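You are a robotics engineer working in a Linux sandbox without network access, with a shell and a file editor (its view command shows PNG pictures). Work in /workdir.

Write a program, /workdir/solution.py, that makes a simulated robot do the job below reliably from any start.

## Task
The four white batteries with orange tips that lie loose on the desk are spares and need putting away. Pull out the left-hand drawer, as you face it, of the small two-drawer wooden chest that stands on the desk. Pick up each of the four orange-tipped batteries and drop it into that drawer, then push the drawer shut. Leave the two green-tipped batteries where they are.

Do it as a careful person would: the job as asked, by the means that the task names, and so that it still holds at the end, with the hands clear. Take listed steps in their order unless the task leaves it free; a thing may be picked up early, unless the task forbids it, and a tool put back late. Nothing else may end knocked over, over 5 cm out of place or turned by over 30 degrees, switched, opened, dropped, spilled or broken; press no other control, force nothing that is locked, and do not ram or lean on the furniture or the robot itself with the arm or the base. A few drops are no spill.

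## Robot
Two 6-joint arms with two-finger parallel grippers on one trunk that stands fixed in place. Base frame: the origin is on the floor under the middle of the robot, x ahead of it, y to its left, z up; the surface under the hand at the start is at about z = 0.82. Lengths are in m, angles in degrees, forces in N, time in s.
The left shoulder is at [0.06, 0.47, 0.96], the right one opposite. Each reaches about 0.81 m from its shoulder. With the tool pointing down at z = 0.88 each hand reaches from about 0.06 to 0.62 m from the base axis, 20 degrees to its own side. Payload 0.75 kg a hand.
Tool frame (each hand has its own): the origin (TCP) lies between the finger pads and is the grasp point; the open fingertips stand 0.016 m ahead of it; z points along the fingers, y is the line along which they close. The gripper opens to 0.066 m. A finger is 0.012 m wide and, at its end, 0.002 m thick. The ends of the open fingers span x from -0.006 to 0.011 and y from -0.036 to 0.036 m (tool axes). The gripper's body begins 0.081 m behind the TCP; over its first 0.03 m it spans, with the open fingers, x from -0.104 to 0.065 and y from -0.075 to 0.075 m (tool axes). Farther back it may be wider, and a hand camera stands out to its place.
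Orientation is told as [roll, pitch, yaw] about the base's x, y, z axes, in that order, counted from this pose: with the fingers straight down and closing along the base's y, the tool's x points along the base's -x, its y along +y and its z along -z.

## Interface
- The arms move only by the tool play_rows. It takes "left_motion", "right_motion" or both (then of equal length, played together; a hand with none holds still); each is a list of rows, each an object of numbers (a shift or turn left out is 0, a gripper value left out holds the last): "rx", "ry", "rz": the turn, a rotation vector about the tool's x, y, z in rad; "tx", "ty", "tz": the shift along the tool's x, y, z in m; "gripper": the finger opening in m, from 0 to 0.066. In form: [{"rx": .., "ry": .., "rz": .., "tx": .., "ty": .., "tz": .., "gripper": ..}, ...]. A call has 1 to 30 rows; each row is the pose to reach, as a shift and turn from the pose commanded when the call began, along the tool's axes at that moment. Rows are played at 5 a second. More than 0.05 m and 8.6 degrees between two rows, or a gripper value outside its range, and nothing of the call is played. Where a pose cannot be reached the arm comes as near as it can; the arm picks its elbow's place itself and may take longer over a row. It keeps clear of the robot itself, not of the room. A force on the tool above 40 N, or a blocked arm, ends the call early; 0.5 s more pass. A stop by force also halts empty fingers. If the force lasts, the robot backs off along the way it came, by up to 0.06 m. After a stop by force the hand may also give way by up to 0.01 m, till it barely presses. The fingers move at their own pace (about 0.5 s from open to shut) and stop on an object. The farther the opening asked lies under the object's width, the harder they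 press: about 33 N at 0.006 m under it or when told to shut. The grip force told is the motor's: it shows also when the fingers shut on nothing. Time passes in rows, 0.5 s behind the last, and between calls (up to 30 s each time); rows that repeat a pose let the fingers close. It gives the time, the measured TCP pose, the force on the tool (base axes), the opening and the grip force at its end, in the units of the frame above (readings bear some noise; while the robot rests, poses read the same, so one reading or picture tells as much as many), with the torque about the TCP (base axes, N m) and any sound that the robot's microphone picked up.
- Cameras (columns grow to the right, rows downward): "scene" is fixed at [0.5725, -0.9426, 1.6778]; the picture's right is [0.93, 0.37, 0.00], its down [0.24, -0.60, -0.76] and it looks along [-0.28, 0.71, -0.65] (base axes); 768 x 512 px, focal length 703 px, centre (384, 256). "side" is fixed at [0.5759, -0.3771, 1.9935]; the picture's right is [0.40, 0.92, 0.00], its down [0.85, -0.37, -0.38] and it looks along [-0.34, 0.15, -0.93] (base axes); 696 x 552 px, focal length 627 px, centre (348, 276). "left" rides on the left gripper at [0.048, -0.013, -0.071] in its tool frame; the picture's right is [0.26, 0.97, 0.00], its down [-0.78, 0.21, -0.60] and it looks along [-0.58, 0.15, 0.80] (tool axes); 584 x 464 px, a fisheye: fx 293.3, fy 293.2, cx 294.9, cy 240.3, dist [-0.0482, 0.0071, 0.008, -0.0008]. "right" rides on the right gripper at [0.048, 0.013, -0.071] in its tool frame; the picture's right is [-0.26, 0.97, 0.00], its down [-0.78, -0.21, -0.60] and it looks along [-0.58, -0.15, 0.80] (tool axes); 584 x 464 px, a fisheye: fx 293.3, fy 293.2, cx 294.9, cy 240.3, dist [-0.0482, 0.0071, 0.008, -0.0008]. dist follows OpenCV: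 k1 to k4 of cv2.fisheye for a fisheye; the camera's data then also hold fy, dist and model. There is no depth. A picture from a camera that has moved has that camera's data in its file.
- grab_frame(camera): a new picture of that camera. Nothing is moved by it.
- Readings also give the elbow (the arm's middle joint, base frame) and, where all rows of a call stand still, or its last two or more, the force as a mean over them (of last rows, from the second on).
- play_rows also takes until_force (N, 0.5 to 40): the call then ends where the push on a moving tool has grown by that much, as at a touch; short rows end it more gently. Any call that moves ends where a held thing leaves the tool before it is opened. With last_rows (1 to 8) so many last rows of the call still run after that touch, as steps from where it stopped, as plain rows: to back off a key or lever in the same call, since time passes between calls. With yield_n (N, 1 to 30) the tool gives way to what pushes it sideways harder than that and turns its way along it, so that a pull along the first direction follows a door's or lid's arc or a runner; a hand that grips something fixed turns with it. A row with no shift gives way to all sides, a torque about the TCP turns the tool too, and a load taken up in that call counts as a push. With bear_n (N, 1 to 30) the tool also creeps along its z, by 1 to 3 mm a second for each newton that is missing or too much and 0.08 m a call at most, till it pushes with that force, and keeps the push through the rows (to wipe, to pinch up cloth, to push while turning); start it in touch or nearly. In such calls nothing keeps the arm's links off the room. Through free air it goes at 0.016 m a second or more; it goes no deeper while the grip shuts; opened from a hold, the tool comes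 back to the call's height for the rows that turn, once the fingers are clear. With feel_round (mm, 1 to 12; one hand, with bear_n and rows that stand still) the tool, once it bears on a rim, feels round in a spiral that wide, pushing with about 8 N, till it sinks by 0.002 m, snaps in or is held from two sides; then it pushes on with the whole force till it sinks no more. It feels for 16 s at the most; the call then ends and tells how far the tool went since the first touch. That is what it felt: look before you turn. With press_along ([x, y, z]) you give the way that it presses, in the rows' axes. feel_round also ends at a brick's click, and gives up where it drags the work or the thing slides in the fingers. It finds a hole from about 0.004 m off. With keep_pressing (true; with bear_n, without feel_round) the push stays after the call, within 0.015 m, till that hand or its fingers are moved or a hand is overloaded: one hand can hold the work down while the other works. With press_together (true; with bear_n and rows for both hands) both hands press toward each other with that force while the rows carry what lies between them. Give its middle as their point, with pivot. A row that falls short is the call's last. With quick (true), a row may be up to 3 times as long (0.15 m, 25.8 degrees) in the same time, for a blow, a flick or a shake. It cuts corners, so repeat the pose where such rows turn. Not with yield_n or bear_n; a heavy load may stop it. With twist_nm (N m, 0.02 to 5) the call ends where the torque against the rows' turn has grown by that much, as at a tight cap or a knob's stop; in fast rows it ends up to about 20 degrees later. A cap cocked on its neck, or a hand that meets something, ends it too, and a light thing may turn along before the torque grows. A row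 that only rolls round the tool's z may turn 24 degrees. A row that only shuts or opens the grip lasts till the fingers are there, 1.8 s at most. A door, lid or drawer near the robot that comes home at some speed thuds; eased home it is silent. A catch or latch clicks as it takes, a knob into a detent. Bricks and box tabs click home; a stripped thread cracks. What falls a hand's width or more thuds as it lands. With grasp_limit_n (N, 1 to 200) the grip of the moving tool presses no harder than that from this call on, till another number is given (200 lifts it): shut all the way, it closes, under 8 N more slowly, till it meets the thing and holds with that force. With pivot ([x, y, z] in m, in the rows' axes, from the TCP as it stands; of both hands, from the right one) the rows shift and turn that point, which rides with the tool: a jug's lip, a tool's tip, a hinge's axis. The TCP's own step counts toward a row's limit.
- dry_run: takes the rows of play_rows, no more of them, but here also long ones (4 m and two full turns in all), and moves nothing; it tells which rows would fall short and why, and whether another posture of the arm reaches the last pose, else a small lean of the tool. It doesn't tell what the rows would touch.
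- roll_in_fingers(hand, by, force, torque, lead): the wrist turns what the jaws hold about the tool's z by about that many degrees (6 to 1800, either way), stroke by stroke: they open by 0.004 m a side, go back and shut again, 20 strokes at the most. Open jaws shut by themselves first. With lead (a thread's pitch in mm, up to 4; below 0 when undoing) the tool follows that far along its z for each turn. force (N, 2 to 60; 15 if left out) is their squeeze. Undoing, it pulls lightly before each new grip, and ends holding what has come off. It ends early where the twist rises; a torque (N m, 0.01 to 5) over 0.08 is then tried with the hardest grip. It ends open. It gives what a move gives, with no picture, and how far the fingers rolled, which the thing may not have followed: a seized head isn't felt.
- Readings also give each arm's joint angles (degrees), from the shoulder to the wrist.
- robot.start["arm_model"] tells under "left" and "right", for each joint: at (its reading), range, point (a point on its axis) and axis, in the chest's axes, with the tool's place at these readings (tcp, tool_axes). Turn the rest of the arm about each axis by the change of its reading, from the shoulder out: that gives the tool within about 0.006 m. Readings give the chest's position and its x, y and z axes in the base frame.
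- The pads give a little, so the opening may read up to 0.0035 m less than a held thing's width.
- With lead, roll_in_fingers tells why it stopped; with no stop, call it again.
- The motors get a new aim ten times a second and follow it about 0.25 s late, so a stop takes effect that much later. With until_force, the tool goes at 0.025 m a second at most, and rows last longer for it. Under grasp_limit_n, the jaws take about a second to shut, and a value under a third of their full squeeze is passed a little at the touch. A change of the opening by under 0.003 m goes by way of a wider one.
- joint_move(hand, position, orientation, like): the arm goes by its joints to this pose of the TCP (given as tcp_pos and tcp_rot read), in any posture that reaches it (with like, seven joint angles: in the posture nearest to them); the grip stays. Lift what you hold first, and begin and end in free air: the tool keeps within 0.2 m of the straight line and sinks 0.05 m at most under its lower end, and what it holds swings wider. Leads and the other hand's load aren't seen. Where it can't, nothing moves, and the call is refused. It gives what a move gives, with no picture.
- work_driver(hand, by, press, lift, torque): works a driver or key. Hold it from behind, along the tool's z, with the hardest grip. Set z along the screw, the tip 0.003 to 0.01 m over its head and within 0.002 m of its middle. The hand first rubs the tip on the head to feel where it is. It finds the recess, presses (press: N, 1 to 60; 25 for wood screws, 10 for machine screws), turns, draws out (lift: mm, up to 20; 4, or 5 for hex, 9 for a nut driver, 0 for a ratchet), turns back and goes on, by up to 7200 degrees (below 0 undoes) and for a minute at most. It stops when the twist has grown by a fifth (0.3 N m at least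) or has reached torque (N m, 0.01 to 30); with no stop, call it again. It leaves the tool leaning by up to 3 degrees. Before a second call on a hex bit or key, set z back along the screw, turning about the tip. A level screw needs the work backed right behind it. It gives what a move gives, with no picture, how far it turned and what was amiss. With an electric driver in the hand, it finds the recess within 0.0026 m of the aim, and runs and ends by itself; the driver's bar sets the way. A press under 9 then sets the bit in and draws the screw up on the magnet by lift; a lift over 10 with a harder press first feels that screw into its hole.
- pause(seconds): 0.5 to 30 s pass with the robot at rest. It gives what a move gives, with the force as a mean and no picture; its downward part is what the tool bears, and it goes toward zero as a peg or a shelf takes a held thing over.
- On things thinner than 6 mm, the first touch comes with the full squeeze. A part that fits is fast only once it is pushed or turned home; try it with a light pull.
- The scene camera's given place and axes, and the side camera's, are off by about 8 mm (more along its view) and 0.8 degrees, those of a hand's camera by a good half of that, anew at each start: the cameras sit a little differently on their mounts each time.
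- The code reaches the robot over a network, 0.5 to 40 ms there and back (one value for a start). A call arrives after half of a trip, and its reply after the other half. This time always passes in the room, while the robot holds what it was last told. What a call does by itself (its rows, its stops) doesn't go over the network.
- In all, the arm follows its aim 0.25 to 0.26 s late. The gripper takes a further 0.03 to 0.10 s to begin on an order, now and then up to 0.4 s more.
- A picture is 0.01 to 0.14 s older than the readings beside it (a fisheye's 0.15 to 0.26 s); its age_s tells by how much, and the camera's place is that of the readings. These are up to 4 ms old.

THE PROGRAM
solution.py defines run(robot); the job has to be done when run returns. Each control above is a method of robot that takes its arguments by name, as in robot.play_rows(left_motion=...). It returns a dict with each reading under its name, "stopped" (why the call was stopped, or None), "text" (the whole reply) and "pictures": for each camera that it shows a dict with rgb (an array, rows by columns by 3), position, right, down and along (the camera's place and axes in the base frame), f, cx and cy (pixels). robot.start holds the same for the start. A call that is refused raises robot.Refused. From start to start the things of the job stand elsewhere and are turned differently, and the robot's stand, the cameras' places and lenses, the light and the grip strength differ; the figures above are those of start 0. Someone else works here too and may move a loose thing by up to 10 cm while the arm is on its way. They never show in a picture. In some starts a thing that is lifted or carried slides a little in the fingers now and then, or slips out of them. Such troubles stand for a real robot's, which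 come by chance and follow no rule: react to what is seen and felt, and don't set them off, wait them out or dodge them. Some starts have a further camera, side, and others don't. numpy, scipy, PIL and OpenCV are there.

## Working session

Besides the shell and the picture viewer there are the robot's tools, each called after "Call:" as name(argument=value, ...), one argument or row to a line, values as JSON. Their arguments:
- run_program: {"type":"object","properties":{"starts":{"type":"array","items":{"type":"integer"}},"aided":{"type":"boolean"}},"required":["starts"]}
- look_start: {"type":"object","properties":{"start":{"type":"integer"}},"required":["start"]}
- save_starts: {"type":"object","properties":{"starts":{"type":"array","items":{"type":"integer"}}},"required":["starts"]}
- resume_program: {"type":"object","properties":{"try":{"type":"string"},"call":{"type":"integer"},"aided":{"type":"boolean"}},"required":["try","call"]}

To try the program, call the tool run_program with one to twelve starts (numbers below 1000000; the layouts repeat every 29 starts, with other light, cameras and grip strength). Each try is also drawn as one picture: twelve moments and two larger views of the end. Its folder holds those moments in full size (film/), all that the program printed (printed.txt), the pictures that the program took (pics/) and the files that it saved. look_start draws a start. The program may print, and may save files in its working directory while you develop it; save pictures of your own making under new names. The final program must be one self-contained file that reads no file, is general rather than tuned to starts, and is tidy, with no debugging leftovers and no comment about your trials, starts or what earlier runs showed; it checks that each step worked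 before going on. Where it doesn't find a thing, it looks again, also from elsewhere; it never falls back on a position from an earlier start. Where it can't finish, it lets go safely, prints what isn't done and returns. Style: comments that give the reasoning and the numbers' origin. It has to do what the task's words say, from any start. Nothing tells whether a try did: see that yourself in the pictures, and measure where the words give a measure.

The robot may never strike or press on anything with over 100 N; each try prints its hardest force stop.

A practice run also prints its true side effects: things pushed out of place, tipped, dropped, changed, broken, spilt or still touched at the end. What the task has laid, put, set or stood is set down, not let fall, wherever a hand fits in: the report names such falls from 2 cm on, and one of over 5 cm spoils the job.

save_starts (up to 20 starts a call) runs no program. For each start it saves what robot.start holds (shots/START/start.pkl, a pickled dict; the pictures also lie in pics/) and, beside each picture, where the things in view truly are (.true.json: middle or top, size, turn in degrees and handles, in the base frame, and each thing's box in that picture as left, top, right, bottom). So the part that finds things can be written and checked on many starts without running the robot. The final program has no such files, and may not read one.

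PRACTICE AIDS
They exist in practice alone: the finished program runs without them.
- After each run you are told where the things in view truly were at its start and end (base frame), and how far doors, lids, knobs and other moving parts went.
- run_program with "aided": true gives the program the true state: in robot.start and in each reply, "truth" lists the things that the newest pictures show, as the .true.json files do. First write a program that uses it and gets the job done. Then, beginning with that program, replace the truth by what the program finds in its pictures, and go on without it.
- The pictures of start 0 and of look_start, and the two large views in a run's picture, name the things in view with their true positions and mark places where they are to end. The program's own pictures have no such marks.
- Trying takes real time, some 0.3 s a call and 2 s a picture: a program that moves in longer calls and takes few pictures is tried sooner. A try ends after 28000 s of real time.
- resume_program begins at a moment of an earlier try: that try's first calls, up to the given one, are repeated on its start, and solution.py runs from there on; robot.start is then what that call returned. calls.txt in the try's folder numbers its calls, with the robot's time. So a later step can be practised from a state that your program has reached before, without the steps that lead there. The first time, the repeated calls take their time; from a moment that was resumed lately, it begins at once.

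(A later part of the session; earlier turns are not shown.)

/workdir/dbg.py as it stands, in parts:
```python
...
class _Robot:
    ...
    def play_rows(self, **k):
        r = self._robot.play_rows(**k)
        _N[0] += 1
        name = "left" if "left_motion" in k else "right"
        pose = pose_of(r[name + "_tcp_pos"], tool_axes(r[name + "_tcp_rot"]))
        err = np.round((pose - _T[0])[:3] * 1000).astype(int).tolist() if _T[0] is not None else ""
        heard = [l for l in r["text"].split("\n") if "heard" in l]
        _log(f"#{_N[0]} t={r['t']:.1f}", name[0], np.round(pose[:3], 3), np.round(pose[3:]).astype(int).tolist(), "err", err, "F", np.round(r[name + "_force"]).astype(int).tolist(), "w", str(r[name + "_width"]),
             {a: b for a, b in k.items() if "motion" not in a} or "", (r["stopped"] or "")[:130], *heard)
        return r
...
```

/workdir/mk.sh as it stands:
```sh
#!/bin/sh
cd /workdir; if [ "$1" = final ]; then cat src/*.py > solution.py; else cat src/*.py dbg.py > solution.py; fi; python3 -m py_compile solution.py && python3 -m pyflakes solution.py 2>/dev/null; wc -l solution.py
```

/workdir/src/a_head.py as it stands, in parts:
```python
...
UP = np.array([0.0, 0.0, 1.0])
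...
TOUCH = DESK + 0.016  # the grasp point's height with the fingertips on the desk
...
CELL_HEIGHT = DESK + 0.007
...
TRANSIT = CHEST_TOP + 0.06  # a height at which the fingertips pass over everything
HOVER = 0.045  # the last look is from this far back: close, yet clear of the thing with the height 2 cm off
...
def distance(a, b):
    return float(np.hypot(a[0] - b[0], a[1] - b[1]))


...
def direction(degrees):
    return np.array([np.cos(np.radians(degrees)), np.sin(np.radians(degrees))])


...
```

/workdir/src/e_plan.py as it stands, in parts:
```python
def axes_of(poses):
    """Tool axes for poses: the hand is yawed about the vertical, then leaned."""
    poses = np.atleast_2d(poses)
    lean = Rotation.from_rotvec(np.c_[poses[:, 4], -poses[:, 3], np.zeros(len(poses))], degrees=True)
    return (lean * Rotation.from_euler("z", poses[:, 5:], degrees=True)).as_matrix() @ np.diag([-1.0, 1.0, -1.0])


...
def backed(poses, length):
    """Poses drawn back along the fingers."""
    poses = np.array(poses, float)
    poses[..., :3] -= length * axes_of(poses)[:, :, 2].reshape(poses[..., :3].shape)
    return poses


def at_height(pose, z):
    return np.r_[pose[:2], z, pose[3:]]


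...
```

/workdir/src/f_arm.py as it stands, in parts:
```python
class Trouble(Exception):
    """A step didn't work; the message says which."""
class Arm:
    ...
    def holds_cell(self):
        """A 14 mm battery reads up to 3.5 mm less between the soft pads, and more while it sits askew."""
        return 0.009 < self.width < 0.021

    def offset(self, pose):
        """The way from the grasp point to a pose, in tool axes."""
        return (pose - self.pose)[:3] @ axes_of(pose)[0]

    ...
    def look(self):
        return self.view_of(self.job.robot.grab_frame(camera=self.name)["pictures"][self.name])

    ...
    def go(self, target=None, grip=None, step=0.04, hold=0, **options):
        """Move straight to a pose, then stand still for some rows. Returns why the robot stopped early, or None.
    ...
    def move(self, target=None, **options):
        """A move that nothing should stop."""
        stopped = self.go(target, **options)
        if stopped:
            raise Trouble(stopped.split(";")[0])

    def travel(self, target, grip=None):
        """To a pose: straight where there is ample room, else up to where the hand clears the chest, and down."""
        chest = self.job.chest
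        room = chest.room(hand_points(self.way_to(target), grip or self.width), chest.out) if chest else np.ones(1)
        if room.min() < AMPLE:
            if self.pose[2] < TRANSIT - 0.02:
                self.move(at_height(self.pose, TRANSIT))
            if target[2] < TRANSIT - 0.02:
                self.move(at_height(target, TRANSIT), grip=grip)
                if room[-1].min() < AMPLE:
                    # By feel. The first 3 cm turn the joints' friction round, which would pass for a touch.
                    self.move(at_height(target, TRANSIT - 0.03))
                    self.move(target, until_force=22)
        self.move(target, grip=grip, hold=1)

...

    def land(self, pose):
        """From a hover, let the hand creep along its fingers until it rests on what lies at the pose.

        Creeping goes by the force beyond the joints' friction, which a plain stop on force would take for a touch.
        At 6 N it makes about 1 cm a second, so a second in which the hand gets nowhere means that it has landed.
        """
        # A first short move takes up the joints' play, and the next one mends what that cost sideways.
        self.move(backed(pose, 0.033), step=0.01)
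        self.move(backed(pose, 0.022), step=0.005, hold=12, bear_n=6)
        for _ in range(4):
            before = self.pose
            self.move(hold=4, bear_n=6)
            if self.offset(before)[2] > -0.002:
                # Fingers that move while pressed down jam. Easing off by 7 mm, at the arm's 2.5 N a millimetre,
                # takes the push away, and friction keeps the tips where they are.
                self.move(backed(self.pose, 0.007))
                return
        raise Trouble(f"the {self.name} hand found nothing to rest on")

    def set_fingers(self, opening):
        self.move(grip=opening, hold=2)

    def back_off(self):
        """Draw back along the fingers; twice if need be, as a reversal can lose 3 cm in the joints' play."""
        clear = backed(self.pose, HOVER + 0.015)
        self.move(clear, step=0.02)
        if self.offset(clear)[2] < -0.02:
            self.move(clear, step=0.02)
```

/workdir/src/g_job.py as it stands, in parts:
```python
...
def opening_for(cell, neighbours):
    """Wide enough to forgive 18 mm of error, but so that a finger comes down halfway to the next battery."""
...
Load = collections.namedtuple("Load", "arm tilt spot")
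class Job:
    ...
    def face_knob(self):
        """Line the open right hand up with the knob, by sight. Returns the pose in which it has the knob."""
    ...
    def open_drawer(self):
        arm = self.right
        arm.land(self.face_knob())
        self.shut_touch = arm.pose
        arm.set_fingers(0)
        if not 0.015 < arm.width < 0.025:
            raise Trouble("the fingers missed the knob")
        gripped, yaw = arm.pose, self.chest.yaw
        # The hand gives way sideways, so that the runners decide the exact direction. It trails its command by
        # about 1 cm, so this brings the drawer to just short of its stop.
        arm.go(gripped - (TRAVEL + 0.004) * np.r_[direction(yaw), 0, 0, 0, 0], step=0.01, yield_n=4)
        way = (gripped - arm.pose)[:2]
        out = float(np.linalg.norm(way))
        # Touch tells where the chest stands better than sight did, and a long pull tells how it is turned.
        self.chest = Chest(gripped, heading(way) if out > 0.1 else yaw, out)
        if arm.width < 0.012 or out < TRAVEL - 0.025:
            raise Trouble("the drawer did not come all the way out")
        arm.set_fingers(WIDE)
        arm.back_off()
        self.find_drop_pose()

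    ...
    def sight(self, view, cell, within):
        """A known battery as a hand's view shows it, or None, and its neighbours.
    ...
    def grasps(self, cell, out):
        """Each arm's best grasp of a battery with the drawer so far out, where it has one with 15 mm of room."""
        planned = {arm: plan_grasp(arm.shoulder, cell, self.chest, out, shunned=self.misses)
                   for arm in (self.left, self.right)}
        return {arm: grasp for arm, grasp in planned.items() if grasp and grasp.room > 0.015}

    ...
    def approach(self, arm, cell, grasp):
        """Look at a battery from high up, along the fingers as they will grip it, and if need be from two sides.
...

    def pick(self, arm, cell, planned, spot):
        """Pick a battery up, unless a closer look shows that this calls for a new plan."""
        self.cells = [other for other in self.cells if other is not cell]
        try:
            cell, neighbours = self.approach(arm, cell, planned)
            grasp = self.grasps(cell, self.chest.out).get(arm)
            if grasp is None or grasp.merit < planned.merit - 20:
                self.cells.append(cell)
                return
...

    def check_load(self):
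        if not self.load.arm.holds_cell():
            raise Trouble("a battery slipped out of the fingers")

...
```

```bash
cd /workdir && sed -n 85,135p runs/014_start31/log.txt | cut -c1-200; echo ...; sed -n 240,330p runs/014_start31/log.txt | cut -c1-200; ls runs/014_start31/ runs/014_start31/pics | head -150 | tr '\n' ' '
```

```text
#58 t=100.3 l [0.37, 0.17, 0.836] [0, 0, 98] err [1, 0, -22] F [3, -2, 9] w 0.0502 {'bear_n': 6} 
#59 t=101.8 l [0.37, 0.17, 0.836] [0, 0, 98] err [0, 0, 0] F [3, -3, 11] w 0.0502 {'bear_n': 6} 
#60 t=102.5 l [0.37, 0.171, 0.836] [0, 0, 99] err [-1, 0, -7] F [1, -1, 3] w 0.0499  
#61 t=103.9 l [0.369, 0.171, 0.836] [0, 0, 99] err [0, 1, 0] F [3, -1, 2] w 0.0127  
#62 t=105.2 l [0.366, 0.174, 0.879] [-2, 2, 99] err [-4, 3, -16] F [0, 2, -11] w 0.0127  
>> lay_down
#63 t=106.6 l [0.315, 0.116, 0.898] [0, 0, 77] err [1, 1, 2] F [0, 2, -10] w 0.0127  
#64 t=107.7 l [0.318, 0.109, 0.889] [2, -2, 76] err [4, -6, 20] F [3, -3, 6] w 0.0127  
#65 t=112.1 l [0.313, 0.114, 0.835] [0, 0, 76] err [-1, -1, -23] F [2, -3, 12] w 0.0127 {'bear_n': 6} 
#66 t=113.6 l [0.313, 0.114, 0.835] [0, 0, 76] err [0, 0, 0] F [2, -3, 12] w 0.0127 {'bear_n': 6} 
#67 t=114.4 l [0.312, 0.116, 0.836] [0, 0, 76] err [-1, 2, -7] F [-3, 4, -1] w 0.0127  
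#68 t=116.1 l [0.312, 0.116, 0.836] [0, 0, 76] err [0, 0, 0] F [-4, 4, -2] w 0.0296  
#69 t=117.5 l [0.31, 0.12, 0.879] [-2, 2, 76] err [-3, 4, -16] F [-2, 2, -10] w 0.0296  
>> handle_next
>> pick right [0.314, 0.115, 76.518] [[0.314, 0.115, 0.836, 5.595, 23.339, 76.518], 0.0, 0.0, 24.0, 0.05, 44.24] None
#70 t=122.1 l [0.281, 0.473, 1.117] [0, -2, 0] err [1, 3, -3] F [0, 0, -9] w 0.0658  
#71 t=125.5 r [0.298, 0.02, 1.042] [6, 22, 76] err [6, -4, -4] F [-9, -18, -7] w 0.0658  
#72 picture right
   cells_in -> [[0.436, 0.283, 18.0], [0.313, 0.138, 74.0], [0.467, 0.218, 96.0]]
#73 t=127.5 r [0.308, 0.12, 0.874] [8, 29, 74] err [1, 4, -1] F [-8, -22, 1] w 0.0499  
#74 picture right
   cells_in -> [[0.318, 0.132, 74.0]]
#75 t=128.7 r [0.308, 0.112, 0.858] [8, 28, 74] err [-4, 1, -17] F [9, 22, -2] w 0.0499  
#76 picture right
   cells_in -> [[0.32, 0.134, 72.0]]
#77 t=129.9 r [0.313, 0.111, 0.87] [8, 29, 72] err [-1, -1, -5] F [11, 25, -4] w 0.0499  
#78 picture right
   cells_in -> [[0.319, 0.133, 72.0]]
#79 t=130.8 r [0.315, 0.116, 0.879] [9, 30, 71] err [1, 0, 15] F [-8, -16, -3] w 0.0499  
#80 t=134.7 r [0.326, 0.141, 0.845] [9, 30, 72] err [10, 19, -10] F [-12, -26, 8] w 0.0499 {'bear_n': 6} 
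#81 t=136.2 r [0.326, 0.143, 0.845] [9, 30, 72] err [1, 2, 0] F [-12, -27, 10] w 0.0499 {'bear_n': 6} 
#82 t=137.0 r [0.326, 0.143, 0.845] [9, 31, 72] err [1, 3, -6] F [12, 23, 9] w 0.0497  
#83 t=138.6 r [0.315, 0.147, 0.845] [8, 31, 72] err [-12, 4, 0] F [0, 6, 4] w 0.0  
TROUBLE the fingers missed a battery
>> regroup
#84 t=139.9 r [0.324, 0.143, 0.845] [9, 30, 72] err [10, -4, 0] F [5, 8, 7] w 0.0299  
#85 t=141.2 r [0.312, 0.111, 0.867] [8, 28, 72] err [-3, -1, -29] F [10, 23, -5] w 0.0299  
#86 t=142.2 r [0.313, 0.111, 0.895] [9, 30, 72] err [-2, -1, -2] F [12, 26, -2] w 0.0299  
#87 t=143.6 r [0.313, 0.107, 1.04] [10, 32, 72] err [0, -4, -6] F [-1, -1, -8] w 0.0299  
>> survey
#88 t=147.3 r [0.279, -0.477, 1.121] [0, 4, 0] err [-1, -7, 1] F [3, 1, -9] w 0.066  
#89 picture side
   cells_in -> [[0.417, 0.259, 16.0], [0.453, 0.202, 94.0], [0.297, 0.101, 90.0]]
>> handle_next
>> pick right [0.297, 0.101, 90.0] [[0.297, 0.101, 0.836, 12.0, 12.0, 270.0], 0.0, 0.0, -12.0, 0.047, 36.59] None
#90 t=153.3 r [0.253, 0.052, 1.039] [13, 11, -90] err [2, -3, -7] F [-4, -15, -4] w 0.066  
#91 picture right
   cells_in -> [[0.298, 0.102, 90.0]]
#92 t=155.3 r [0.283, 0.097, 0.879] [12, 12, -90] err [-5, 4, 0] F [-9, -24, 0] w 0.0499  
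#93 picture right
   cells_in -> [[0.3, 0.095, 88.0]]
...
   cells_in -> [[0.425, 0.251, 20.0]]
#171 t=293.0 l [0.426, 0.25, 0.869] [0, 0, 20] err [0, -1, 0] F [4, -2, 6] w 0.0497  
#172 t=296.6 l [0.426, 0.25, 0.836] [0, 0, 20] err [1, -1, -22] F [-1, 1, 10] w 0.0491 {'bear_n': 6} 
#173 t=298.1 l [0.426, 0.25, 0.836] [0, 0, 20] err [0, 0, 0] F [0, 0, 12] w 0.0494 {'bear_n': 6} 
#174 t=298.9 l [0.426, 0.25, 0.836] [0, 0, 20] err [0, 0, -7] F [-2, 1, 3] w 0.0499  
#175 t=300.2 l [0.424, 0.251, 0.836] [0, 0, 20] err [-1, 0, 0] F [3, -2, 4] w 0.0127  
#176 t=301.6 l [0.418, 0.255, 0.878] [-2, 2, 20] err [-7, 4, -17] F [-1, 1, -10] w 0.0127  
>> lay_down
#177 t=303.9 l [0.32, 0.116, 0.906] [2, -1, 76] err [5, 1, 10] F [-7, 11, -5] w 0.0127  
#178 t=305.3 l [0.317, 0.11, 0.879] [1, -1, 77] err [3, -5, 10] F [2, -4, 6] w 0.0127  
#179 t=309.2 l [0.314, 0.114, 0.835] [0, 0, 77] err [0, -1, -23] F [1, -1, 13] w 0.0127 {'bear_n': 6} 
#180 t=310.8 l [0.314, 0.114, 0.835] [0, 0, 77] err [0, 0, 0] F [1, -1, 11] w 0.0127 {'bear_n': 6} 
#181 t=311.5 l [0.314, 0.115, 0.835] [0, 0, 77] err [0, 0, -7] F [0, 2, 1] w 0.0127  
#182 t=312.9 l [0.312, 0.116, 0.835] [0, 0, 77] err [-1, 2, 0] F [-2, 6, 2] w 0.0296  
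#183 t=314.2 l [0.31, 0.119, 0.879] [-1, 2, 77] err [-2, 3, -16] F [-2, 2, -9] w 0.0296  
>> handle_next
>> pick right [0.314, 0.115, 76.518] [[0.314, 0.115, 0.836, 5.595, 23.339, 76.518], 0.0, 0.0, 24.0, 0.05, 44.24] None
#184 t=317.8 l [0.278, 0.478, 1.119] [0, -3, 0] err [-2, 8, -1] F [1, -1, -10] w 0.0658  
#185 t=321.1 r [0.292, 0.02, 1.039] [6, 22, 76] err [-1, -4, -7] F [-8, -18, -7] w 0.066  
#186 picture right
   cells_in -> [[0.31, 0.14, 72.0]]
#187 t=323.1 r [0.306, 0.122, 0.877] [9, 28, 73] err [3, 4, 2] F [-9, -23, 0] w 0.0499  
#188 picture right
   cells_in -> [[0.315, 0.132, 72.0]]
#189 t=324.4 r [0.305, 0.111, 0.853] [9, 27, 72] err [-3, 0, -22] F [10, 26, -5] w 0.0499  
#190 picture right
   cells_in -> [[0.318, 0.137, 72.0]]
#191 t=325.8 r [0.31, 0.112, 0.871] [9, 28, 72] err [0, -4, -4] F [3, 9, -4] w 0.0499  
#192 picture right
   cells_in -> [[0.315, 0.133, 74.0]]
#193 t=326.8 r [0.312, 0.117, 0.877] [10, 29, 73] err [3, 0, 12] F [-4, -11, -4] w 0.0499  
#194 t=330.7 r [0.321, 0.148, 0.846] [10, 31, 74] err [10, 25, -9] F [-11, -27, 7] w 0.0499 {'bear_n': 6} 
#195 t=332.3 r [0.321, 0.15, 0.846] [10, 31, 74] err [1, 2, 0] F [-11, -27, 8] w 0.0499 {'bear_n': 6} 
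#196 t=333.0 r [0.321, 0.15, 0.846] [11, 31, 74] err [1, 3, -6] F [12, 25, 8] w 0.0499  
#197 t=334.6 r [0.304, 0.154, 0.845] [9, 31, 75] err [-17, 5, -2] F [-5, 2, 5] w 0.0  
TROUBLE the fingers missed a battery
>> regroup
#198 t=335.9 r [0.318, 0.149, 0.846] [10, 31, 74] err [13, -5, 1] F [5, 12, 6] w 0.0299  
#199 t=337.2 r [0.305, 0.115, 0.868] [9, 28, 75] err [-2, -3, -29] F [9, 23, -5] w 0.0299  
#200 t=338.2 r [0.307, 0.116, 0.894] [10, 31, 74] err [-1, -3, -3] F [5, 12, -7] w 0.0299  
#201 t=339.5 r [0.307, 0.113, 1.047] [11, 32, 74] err [0, -2, 1] F [-2, -2, -9] w 0.0299  
>> survey
#202 t=343.3 r [0.277, -0.474, 1.114] [0, 3, 0] err [-3, -5, -6] F [0, 1, -9] w 0.066  
#203 picture side
   cells_in -> [[0.297, 0.125, 84.0]]
>> handle_next
>> pick right [0.297, 0.125, 84.0] [[0.297, 0.125, 0.836, 8.476, 23.241, 264.0], 0.0, 0.0, -24.0, 0.05, 42.08] None
#204 t=347.9 r [0.266, 0.029, 1.043] [9, 22, -96] err [2, -5, -3] F [-6, -19, -6] w 0.066  
#205 picture right
   cells_in -> [[0.3, 0.13, 84.0]]
#206 t=349.9 r [0.297, 0.116, 0.874] [9, 23, -96] err [4, 3, -3] F [-4, -13, 2] w 0.0499  
#207 picture right
   cells_in -> [[0.303, 0.121, 84.0]]
#208 t=351.1 r [0.294, 0.104, 0.854] [8, 22, -96] err [-2, 0, -22] F [11, 27, -3] w 0.0499  
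#209 picture right
   cells_in -> [[0.303, 0.118, 82.0]]
#210 t=352.5 r [0.295, 0.1, 0.879] [8, 23, -97] err [-1, 0, 3] F [10, 26, -2] w 0.0499  
#211 picture right
   cells_in -> [[0.303, 0.12, 82.0]]
#212 t=353.5 r [0.297, 0.106, 0.888] [9, 25, -98] err [-1, -1, 22] F [-9, -20, 0] w 0.0499  
#213 t=357.9 r [0.308, 0.127, 0.844] [9, 25, -98] err [9, 16, -12] F [-8, -22, 9] w 0.0499 {'bear_n': 6} 
#214 t=359.4 r [0.308, 0.128, 0.844] [9, 25, -98] err [0, 0, 0] F [-10, -26, 11] w 0.0499 {'bear_n': 6} 
#215 t=360.2 r [0.308, 0.128, 0.844] [9, 25, -98] err [1, 3, -6] F [7, 16, 10] w 0.0499  
#216 t=361.5 r [0.307, 0.128, 0.843] [9, 25, -98] err [-1, 0, -2] F [6, 17, 9] w 0.012  
#217 t=362.9 r [0.296, 0.1, 0.869] [8, 22, -98] err [-2, -3, -27] F [9, 23, -5] w 0.012  
#218 t=363.8 r [0.296, 0.101, 0.893] [9, 24, -98] err [-1, -2, -4] F [9, 24, -1] w 0.012  
>> drop_in
#219 t=365.1 r [0.295, 0.098, 1.041] [10, 27, -98] err [-1, -3, -5] F [-1, -2, -9] w 0.012  
#220 t=367.1 r [0.428, -0.125, 1.069] [1, 3, -98] err [-1, -1, 23] F [-21, -18, -14] w 0.012  
#221 t=373.6 r [0.432, -0.127, 1.053] [0, 0, 121] err [3, -3, 7] F [-1, -1, 4] w 0.012  
#222 t=375.8 r [0.432, -0.126, 1.05] [0, 0, 180] err [3, -2, 4] F [2, 2, 5] w 0.012  
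#223 t=376.8 r [0.432, -0.122, 0.976] [-1, -2, -179] err [2, 2, -14] F [18, 16, 5] w 0.012  
#224 t=380.5 r [0.426, -0.125, 0.898] [0, 0, -179] err [-3, -1, 2] F [14, 15, 1] w 0.012 {'until_force': 20} 
#225 t=381.8 r [0.427, -0.126, 0.895] [0, 0, -179] err [0, -1, -2] F [14, 14, 0] w 0.026  
#226 t=383.6 r [0.425, -0.128, 1.044] [0, 0, -179] err [-2, -2, -2] F [-9, -9, -10] w 0.026  
#227 t=384.7 r [0.425, -0.128, 1.047] [0, 0, -179] err [0, 0, 3] F [0, 0, -3] w 0.066  
#228 picture right
   DRAWER 4 v228.pkl
>> survey
#229 t=390.5 r [0.284, -0.471, 1.121] [0, 1, 0] err [3, -1, 1] F [12, 1, 8] w 0.066  
#230 picture side
   cells_in -> []
#231 picture scene
   cells_in -> []
>> shut_drawer
#232 t=394.0 r [0.256, -0.128, 0.96] [50, 0, 0] err [0, -2, -1] F [0, -13, 0] w 0.066  
#233 picture right
   knob_in -> [0.33, -0.123, 0.889]
#234 t=395.5 r [0.292, -0.122, 0.921] [51, 0, 0] err [-3, 2, 3] F [-4, -7, 4] w 0.066  
#235 picture right
   knob_in -> [0.33, -0.124, 0.89]
runs/014_start31/: calls.txt film film.png log.txt pics printed.txt solution.py v003.pkl v005.pkl v007.pkl v009.pkl v011.pkl v022.pkl v024.pkl v026.pkl v029.pkl v031.pkl v033.pkl v049.pkl v052.pkl v054.pkl v056.pkl v072.pkl v074.pkl v076.pkl v078.pkl v089.pkl v091.pkl v093.pkl v095.pkl v112.pkl v115.pkl v117.pkl v119.pkl v121.pkl v138.pkl v140.pkl v142.pkl v144.pkl v146.pkl v163.pkl v166.pkl v168.pkl v170.pkl v186.pkl v188.pkl v190.pkl v192.pkl v203.pkl v205.pkl v207.pkl v209.pkl v211.pkl v228.pkl v230.pkl v231.pkl v233.pkl v235.pkl v242.pkl v243.pkl  runs/014_start31/pics: 000_left.json 000_left.png 000_right.json 000_right.png 000_scene.json 000_scene.png 000_side.json 000_side.png 004_right.json 004_right.png 006_side.json 006_side.png 009_right.json 009_right.png 011_right.json 011_right.png 013_right.json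 013_right.png 027_right.json 027_right.png 029_right.json 029_right.png 031_right.json 031_right.png 035_right.json 035_right.png 037_right.json 037_right.png 040_right.json 040_right.png 059_right.json 059_right.png 063_left.json 063_left.png 066_left.json 066_left.png 068_left.json 068_left.png 088_right.json 088_right.png 090_right.json 090_right.png 093_right.json 093_right.png 095_right.json 095_right.png 108_side.json 108_side.png 111_right.json 111_right.png 113_right.json 113_right.png 115_right.json 115_right.png 135_right.json 135_right.png 139_left.json 139_left.png 141_left.json 141_left.png 143_left.json 143_left.png 146_left.json 146_left.png 165_right.json 165_right.png 167_right.json 167_right.png 169_right.json 169_right.png 171_right.json 171_right.png 173_right.json 173_right.png 192_right.json 192_right.png 196_left.json 196_left.png 198_left.json 198_left.png 200_left.json 200_left.png 218_right.json 218_right.png 220_right.json 220_right.png 222_right.json 
```

```bash
cd /workdir && cat show.py; cat dev.py | head -60
```

```text
# show.py out.png ncols files...  : views with the hidden mask outlined and detections
from dev import *
import sys
ns=load()
ims=[]
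for f in sys.argv[3:]:
    v,ch=saved(ns,f); im=bgr(v)
    cs,_=cv2.findContours((v.valid==0).astype(np.uint8),cv2.RETR_LIST,cv2.CHAIN_APPROX_SIMPLE); cv2.drawContours(im,cs,-1,(255,0,255),1)
    cv2.putText(im,f[-18:],(5,15),0,.5,(0,255,255),1); ims.append(im)
sheet(ims,int(sys.argv[2]),sys.argv[1])
import glob, pickle, numpy as np, cv2, os
def load(*parts):
    ns={'open':lambda *a:open('/dev/null','w')}
    src=''.join(open(f).read() for f in sorted(glob.glob('/workdir/src/*.py')) if not parts or os.path.basename(f)[0] in parts)
    exec(compile(src,'sol','exec'),ns); return ns
def view_of(ns,f):
    r=pickle.load(open(f,'rb')); cam,p=list(r['pictures'].items())[0]; st=r['state']; fingers=()
    if cam in('left','right'):
        R=ns['tool_axes'](st[cam+'_tcp_rot']); T=np.array(st[cam+'_tcp_pos'])
        fingers=[T+ns['finger_points'](st[cam+'_width'],s)@R.T for s in(-1,1)]
    v=ns['View'](p)
    for f in fingers: v.hide(f)
    return v,r
def sheet(ims,nc,out):
    H=max(i.shape[0] for i in ims); W=max(i.shape[1] for i in ims)
    ims=[np.pad(i,((0,H-i.shape[0]),(0,W-i.shape[1]),(0,0))) for i in ims]
    while len(ims)%nc: ims.append(ims[0]*0)
    cv2.imwrite(out,np.vstack([np.hstack(ims[i:i+nc]) for i in range(0,len(ims),nc)]))
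def bgr(v,g=.6): return np.ascontiguousarray((255*(v.rgb[...,::-1]/255)**g).astype(np.uint8))
def saved(ns,f):
    st,ch=pickle.load(open(f,'rb')); v=ns['View'].__new__(ns['View']); v.__dict__.update(st); v.rgb=v.rgb.astype(np.float32); c=None
    if ch: c=ns['Chest'].__new__(ns['Chest']); c.__dict__.update(ch)
    return v,c
```

```bash
cd /workdir && python3 show.py /tmp/a.png 3 runs/014_start31/v074.pkl runs/014_start31/v076.pkl runs/014_start31/v078.pkl runs/014_start31/v188.pkl runs/014_start31/v190.pkl runs/014_start31/v192.pkl; tail -2 runs/014_start31/log.txt
```

```text
   cells_in -> []
mounts [-0.001, 0.001, 0.007] [0.003, 0.0, 0.0]
```

View /tmp/a.png

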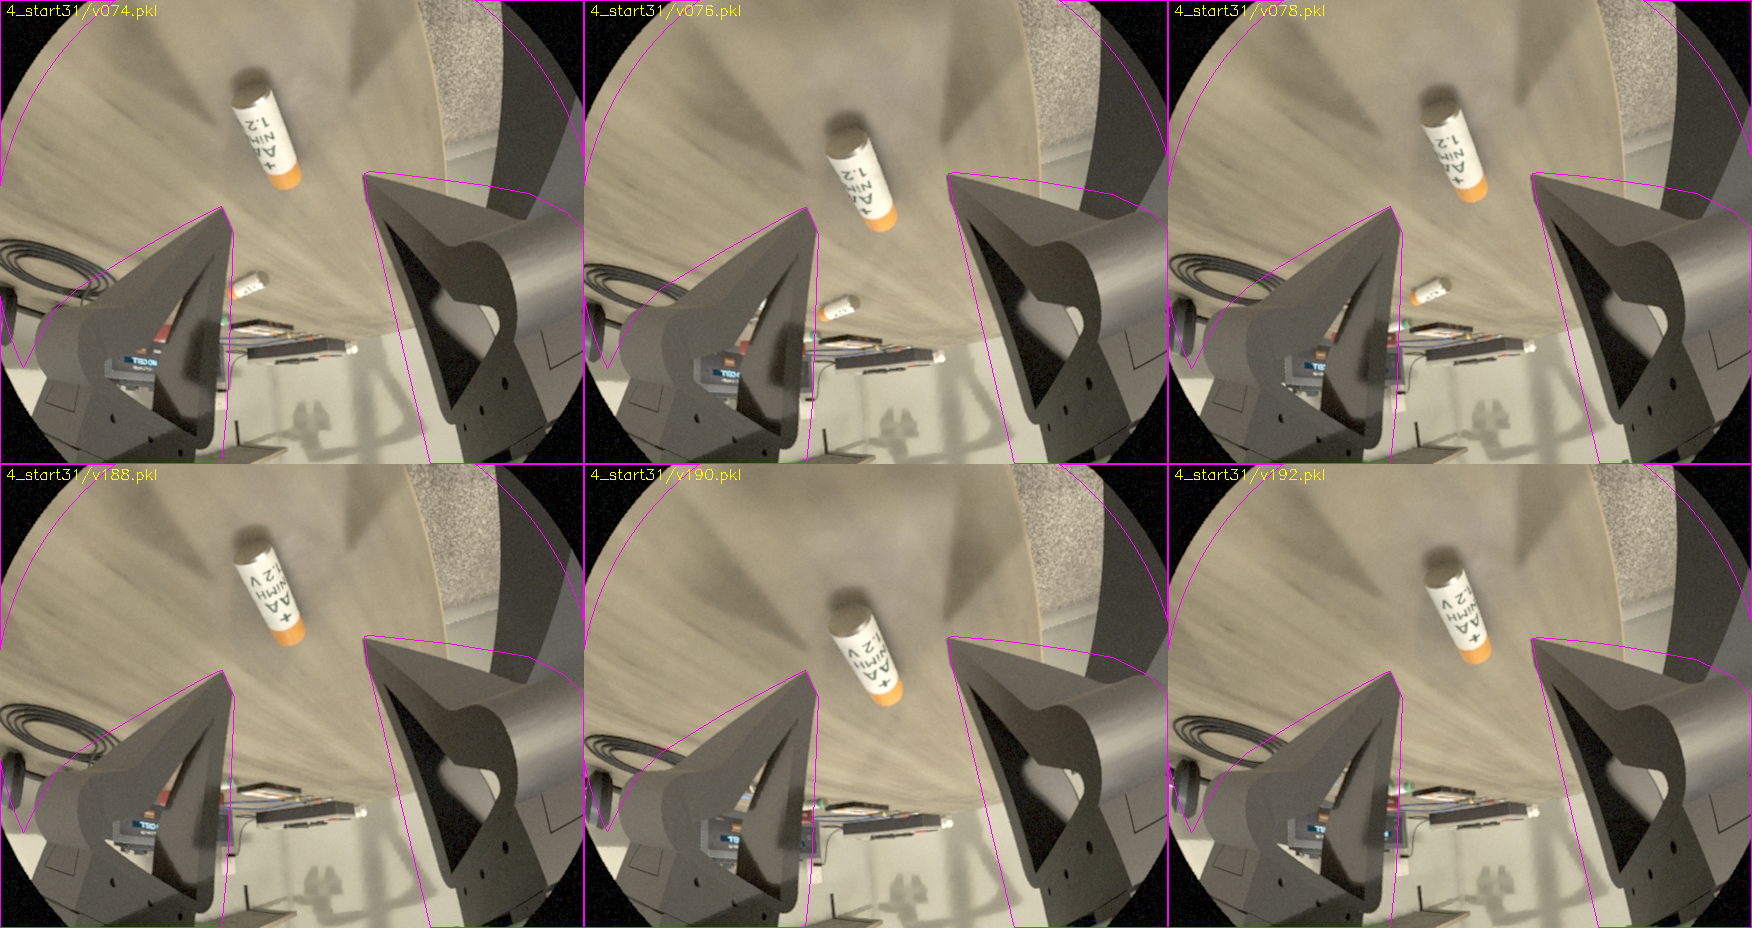

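```bash
cd /workdir && cat > t12.py <<'EOF'
import re,glob,sys,numpy as np,ast
for f in sorted(sum((glob.glob(f'runs/{p}*/log.txt') for p in sys.argv[1:]),[])):
    L=open(f).read().split('\n')
    side=any('picture side' in l for l in L)
    print(f, 'side' if side else 'NO SIDE')
    i=0
    while i<len(L):
        if L[i].startswith('>> pick'):
            m=re.match(r'>> pick (\w+) (\[.*?\]) (\[\[.*?\].*?\])',L[i]); arm=m[1]; cell=np.array(ast.literal_eval(m[2])); g=ast.literal_eval(m[3])
            j=i+1; seen=[]; landed=None; w=None; looks=0; fmax=0
            while j<len(L) and not L[j].startswith('>>'):
                if 'cells_in' in L[j]:
                    c=np.array(ast.literal_eval(L[j].split('->')[1].strip())); looks+=1
                    if len(c): ref=seen[-1] if seen else cell; seen.append(c[np.argmin(np.hypot(*(c[:,:2]-ref[:2]).T))])
                m=re.match(r'#\d+ t=\S+ (\w) (\[.*?\]) (\[.*?\]) err (\[.*?\]) F (\[.*?\]) w (\S+)',L[j])
                if m and m[1]==arm[0]:
                    if 'bear_n' in L[j]: landed=np.array(ast.literal_eval(m[2])); rot=ast.literal_eval(m[3]); fmax=max(fmax,np.linalg.norm(ast.literal_eval(m[5])))
                    w=m[6]
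                j+=1
            if landed is not None:
                c=seen[-1]; d=np.array([np.cos(np.radians(rot[2])),np.sin(np.radians(rot[2]))]); e=landed[:2]-c[:2]
                print(f"   {arm[0]} moved {1000*np.hypot(*(seen[0]-cell)[:2]):3.0f} looks {looks} tilt {np.dot(rot[:2],d):4.0f} side {np.dot(rot[:2],[-d[1],d[0]]):4.0f} along {1000*e@d:4.0f} across {1000*e@[-d[1],d[0]]:4.0f} dz {1000*(landed[2]-.836):3.0f} F {fmax:3.0f} w {w}") if arm=='right' or np.hypot(*(seen[0]-cell)[:2])>.035 else None
            i=j
        else: i+=1
EOF
python3 t12.py 012 013 014; grep -h "stopped" runs/01[234]*/log.txt | grep -v "until_force': 18" | cut -c1-170
```

```text
runs/012_start13/log.txt side
   r moved   9 looks 3 tilt   12 side    0 along   -0 across    1 dz   3 F  24 w 0.0119
   r moved  12 looks 3 tilt   12 side    0 along   -0 across   -1 dz   3 F  30 w 0.012
   r moved  11 looks 3 tilt   31 side    1 along    5 across    1 dz   2 F  30 w 0.012
   r moved  21 looks 2 tilt    7 side    0 along    5 across    1 dz   3 F  14 w 0.012
runs/012_start16/log.txt side
   r moved  31 looks 3 tilt    0 side    0 along   -0 across    1 dz   0 F  12 w 0.0128
   r moved  32 looks 3 tilt  -18 side    0 along    1 across   -1 dz   3 F  22 w 0.0128
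   r moved  36 looks 4 tilt   19 side  -14 along    4 across   -9 dz   6 F  25 w 0.0122
   r moved  36 looks 3 tilt   15 side    0 along   13 across    0 dz   3 F  27 w 0.0119
   r moved  18 looks 4 tilt   19 side   -1 along    6 across   -1 dz   4 F  31 w 0.0119
   r moved  16 looks 4 tilt   20 side    1 along   11 across    0 dz   4 F  30 w 0.0122
runs/012_start19/log.txt side
   r moved  19 looks 3 tilt    0 side    0 along    0 across    0 dz  -1 F  12 w 0.0122
   r moved  33 looks 3 tilt   31 side   -1 along   22 across    2 dz  -3 F  31 w 0.012
   r moved  23 looks 3 tilt   31 side   -1 along   16 across   -0 dz  -4 F  32 w 0.0127
   r moved  28 looks 3 tilt   10 side   -9 along    2 across    0 dz   0 F  22 w 0.012
   r moved  28 looks 3 tilt   13 side   -6 along    4 across    0 dz  -2 F  28 w 0.012
runs/012_start7/log.txt side
   r moved  29 looks 3 tilt   18 side   -6 along   -2 across    3 dz   3 F  12 w 0.0129
runs/013_start19/log.txt side
   r moved  24 looks 3 tilt   25 side   -6 along    9 across   -1 dz  -4 F  30 w 0.012
   r moved  30 looks 3 tilt   12 side  -13 along    3 across   -1 dz   3 F  28 w 0.012
   r moved  32 looks 3 tilt   13 side   -5 along    4 across    1 dz  -2 F  30 w 0.012
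runs/013_start3/log.txt side
   r moved  18 looks 3 tilt   19 side   -6 along    7 across    1 dz   1 F  27 w 0.0122
   r moved  17 looks 3 tilt   19 side   -5 along    6 across   -1 dz   1 F  31 w 0.0119
   r moved  19 looks 3 tilt   19 side   -7 along    5 across   -1 dz   1 F  32 w 0.0119
   r moved  19 looks 2 tilt   18 side   -7 along    4 across   -3 dz   2 F  27 w 0.0119
runs/013_start5/log.txt side
   r moved   4 looks 3 tilt   19 side   -5 along    4 across   -1 dz   5 F  33 w 0.012
   r moved   1 looks 3 tilt   24 side   -6 along    5 across   -2 dz   6 F  35 w 0.012
   r moved   5 looks 2 tilt   24 side   -6 along    5 across   -1 dz   6 F  34 w 0.012
   r moved   1 looks 2 tilt   24 side   -6 along    5 across   -1 dz   6 F  34 w 0.0122
runs/013_start7/log.txt side
   r moved  29 looks 3 tilt   18 side   -5 along    2 across    5 dz   2 F  13 w 0.0129
   r moved  15 looks 3 tilt   19 side  -12 along   19 across    2 dz   1 F  30 w 0.0122
   r moved  24 looks 3 tilt   18 side  -12 along    8 across   -1 dz   2 F  33 w 0.012
   r moved  10 looks 3 tilt   25 side  -12 along   10 across    0 dz   0 F  28 w 0.0122
runs/014_start19/log.txt side
   r moved  27 looks 3 tilt    5 side  -12 along   -0 across    3 dz   3 F  24 w 0.012
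   r moved  22 looks 3 tilt   19 side  -12 along    7 across   -2 dz   0 F  31 w 0.0122
   r moved  29 looks 3 tilt   13 side  -13 along    3 across   -0 dz   3 F  29 w 0.0122
   r moved  29 looks 3 tilt   12 side  -13 along    3 across   -0 dz   3 F  23 w 0.012
runs/014_start31/log.txt side
   r moved   8 looks 3 tilt  -13 side  -14 along   -3 across   -9 dz   8 F  29 w 0.012
   r moved  23 looks 4 tilt   31 side    1 along   12 across   -4 dz   9 F  31 w 0.0
   r moved   1 looks 3 tilt  -14 side   13 along  -10 across    8 dz  10 F  29 w 0.012
   r moved  25 looks 5 tilt   31 side    1 along    9 across   -1 dz   9 F  32 w 0.0109
   r moved  25 looks 4 tilt   33 side   -1 along   18 across   -1 dz  10 F  30 w 0.0
   r moved   6 looks 4 tilt  -26 side    5 along   -9 across    4 dz   8 F  30 w 0.012
runs/014_start33/log.txt side
   r moved  12 looks 3 tilt   18 side   -0 along    1 across    4 dz   2 F  30 w 0.0126
   r moved  10 looks 4 tilt   -5 side  -19 along    1 across   -2 dz   7 F   8 w 0.05
   r moved  25 looks 2 tilt    1 side   -1 along    4 across   -0 dz   0 F  22 w 0.0119
   r moved  16 looks 2 tilt    6 side    0 along    1 across   -1 dz   1 F  13 w 0.0119
   r moved  22 looks 2 tilt    0 side    0 along    2 across   -3 dz   1 F  17 w 0.0119
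runs/014_start37/log.txt side
   r moved  16 looks 2 tilt   -6 side   -1 along   -1 across   -5 dz  -2 F  15 w 0.0126
   r moved  19 looks 2 tilt   19 side    0 along    6 across    4 dz  -1 F  36 w 0.0498
   r moved  19 looks 2 tilt  -19 side   -0 along   -5 across   -4 dz  -3 F  38 w 0.0126
   r moved  14 looks 2 tilt    0 side    0 along    2 across   -2 dz  -2 F  16 w 0.0122
   r moved   9 looks 2 tilt    0 side    0 along    1 across    0 dz  -2 F  12 w 0.0118
runs/014_start46/log.txt side
   r moved  13 looks 2 tilt   12 side  -13 along    0 across   -1 dz   4 F  31 w 0.012
   r moved   7 looks 2 tilt   12 side   -1 along    1 across    0 dz  -1 F  30 w 0.012
   r moved   4 looks 2 tilt   13 side   -1 along    2 across    1 dz  -1 F  29 w 0.012
   r moved   6 looks 2 tilt   12 side   -1 along   -1 across   -0 dz  -1 F  28 w 0.012
runs/014_start53/log.txt side
   r moved   8 looks 3 tilt    0 side    0 along    1 across   -1 dz   2 F  13 w 0.0128
   r moved   4 looks 3 tilt    0 side    0 along    0 across    0 dz   3 F  13 w 0.0128
   r moved   3 looks 3 tilt   19 side  -11 along   -0 across    3 dz   6 F  19 w 0.0122
   r moved   7 looks 2 tilt  -25 side   -7 along   -5 across   -6 dz   2 F  33 w 0.013
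#121 t=224.0 r [0.255, 0.125, 0.879] [12, 18, 90] err [2, -1, 1] F [2, 8, 0] w 0.05 {'until_force': 22} stopped in row 4 (right hand): the force on the tool changed by as
TROUBLE stopped in row 4 (right hand): the force on the tool changed by as much as was asked
#95 t=189.5 r [0.324, 0.107, 0.89] [12, 24, 88] err [0, -1, 14] F [-4, -9, -4] w 0.0499 {'until_force': 22} stopped in row 4 (right hand): the force on the tool changed b
TROUBLE stopped in row 4 (right hand): the force on the tool changed by as much as was asked
#63 t=108.0 r [0.337, 0.101, 0.843] [15, 12, 144] err [6, 6, -14] F [-2, -7, -2] w 0.05 {'bear_n': 6} stopped in row 11 (right hand): the force on the tool passed its lim
TROUBLE stopped in row 11 (right hand): the force on the tool passed its limit at 40 N (the readings are from after the stop)
#52 t=87.5 r [0.328, 0.109, 0.835] [15, 12, 38] err [1, 1, 0] F [-4, -6, 0] w 0.0498 {'bear_n': 6} stopped in row 5 (right hand): the force on the tool passed its limit a
TROUBLE stopped in row 5 (right hand): the force on the tool passed its limit at 40 N (the readings are from after the stop)
```

```bash
cd /workdir && python3 - <<'EOF'
import re
p='src/f_arm.py'; s=open(p).read()
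old=s[s.index('    def land(self, pose):'):s.index('    def set_fingers')]
new='''    def land(self, pose, way=-UP):
        """From a hover, let the hand creep the given way until it rests on what lies at the pose.

        Creeping goes by the force beyond the joints' friction, which a plain stop on force would take for a touch.
        At 6 N it makes about 1 cm a second, so a second in which the hand gets nowhere means that it has landed.
        """
        onward = np.r_[way, 0, 0, 0]
        creep = dict(bear_n=6, press_along=(way @ axes_of(pose)[0]).tolist())
        # A first short move takes up the joints' play, and the next one mends what that cost sideways.
        self.move(pose - 0.033 * onward, step=0.01)
        stopped = self.go(pose - 0.022 * onward, step=0.005, hold=12, **creep)
        for _ in range(4):
            before = self.pose
            # Far out, friction alone reads as 30 N, and the touch may add up to a stop. The hand then eases off itself.
            if stopped or self.go(hold=4, **creep):
                return
            if (self.pose - before) @ onward < 0.002:
                # Fingers that move while pressed down jam. Easing off by 7 mm, at the arm's 2.5 N a millimetre,
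                # takes the push away, and friction keeps the tips where they are.
                self.move(self.pose - 0.007 * onward)
                return
        raise Trouble(f"the {self.name} hand found nothing to rest on")

'''
s=s.replace(old,new)
s=s.replace('''                    # By feel. The first 3 cm turn the joints' friction round, which would pass for a touch.
                    self.move(at_height(target, TRANSIT - 0.03))
                    self.move(target, until_force=22)''','''                    # By feel. The first 3 cm turn the joints' friction round, which would pass for a touch;
                    # it may still grow by 30 N as the elbow starts to move.
                    self.move(at_height(target, TRANSIT - 0.03))
                    self.move(target, until_force=33)''')
open(p,'w').write(s)
p='src/g_job.py'; s=open(p).read()
s=s.replace('''        arm.land(self.face_knob())
''','''        at_knob = self.face_knob()
        arm.land(at_knob, way=axes_of(at_knob)[0][:, 2])
''')
old=s[s.index('    def pick(self, arm'):s.index('    def check_load')]
new='''    def straddle(self, arm, cell, grasp):
        """From the hover, bring the open fingertips down on the desk to either side of a battery, by sight."""
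        pose = grasp.pose.copy()
        for _ in range(4):
            view = arm.look()
            cell, _ = self.sight(view, cell, 0.04)
            if cell is None:
                raise Trouble("a battery was gone when the hand came close")
            pose[:2] = cell[:2] + grasp.slide * direction(cell[2])
            pose[5] += (cell[2] + grasp.skew - pose[5] + 90) % 180 - 90
            # What is left within these bounds is made good on the way down.
            if all(abs(arm.offset(pose)[:2]) < (0.015, 0.007)):
                break
            arm.move(backed(pose, HOVER), step=0.01, hold=1)
        arm.land(pose)
        # The touch tells how high the desk is for this arm, and so where the slanted line of sight really met it.
        pose[:2] -= (arm.pose[2] - TOUCH) * (cell[:2] - view.place[:2]) / (view.place[2] - CELL_HEIGHT)
        # A grip more than halfway to the battery's end is not a safe one.
        if distance(pose, arm.pose) > 0.012:
            arm.back_off()
            arm.land(pose)
        return cell

    def pick(self, arm, cell, planned, spot):
        """Pick a battery up, unless a closer look shows that this calls for a new plan."""
        self.cells = [other for other in self.cells if other is not cell]
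        try:
            cell, neighbours = self.approach(arm, cell, planned)
            grasp = self.grasps(cell, self.chest.out).get(arm)
            if grasp is None or grasp.merit < planned.merit - 20:
                self.cells.append(cell)
                return
            planned = grasp
            arm.travel(backed(grasp.pose, HOVER), grip=opening_for(cell, neighbours))
            cell = self.straddle(arm, cell, grasp)
            arm.set_fingers(0)
            if not arm.holds_cell():
                raise Trouble("the fingers missed a battery")
        except Trouble:
            self.misses.append(planned.pose)
            raise
        self.load = Load(arm, grasp.tilt, cell if spot is None else spot)
        self.misses = [miss for miss in self.misses if distance(miss, cell) > 0.05]
        arm.back_off()

'''
s=s.replace(old,new)
open(p,'w').write(s)
p='dbg.py'; s=open(p).read()
s=s.replace('''{a: b for a, b in k.items() if "motion" not in a}''','''{a: b for a, b in k.items() if "motion" not in a and "along" not in a}''')
open(p,'w').write(s)
EOF
./mk.sh
```

```text
1182 solution.py
```

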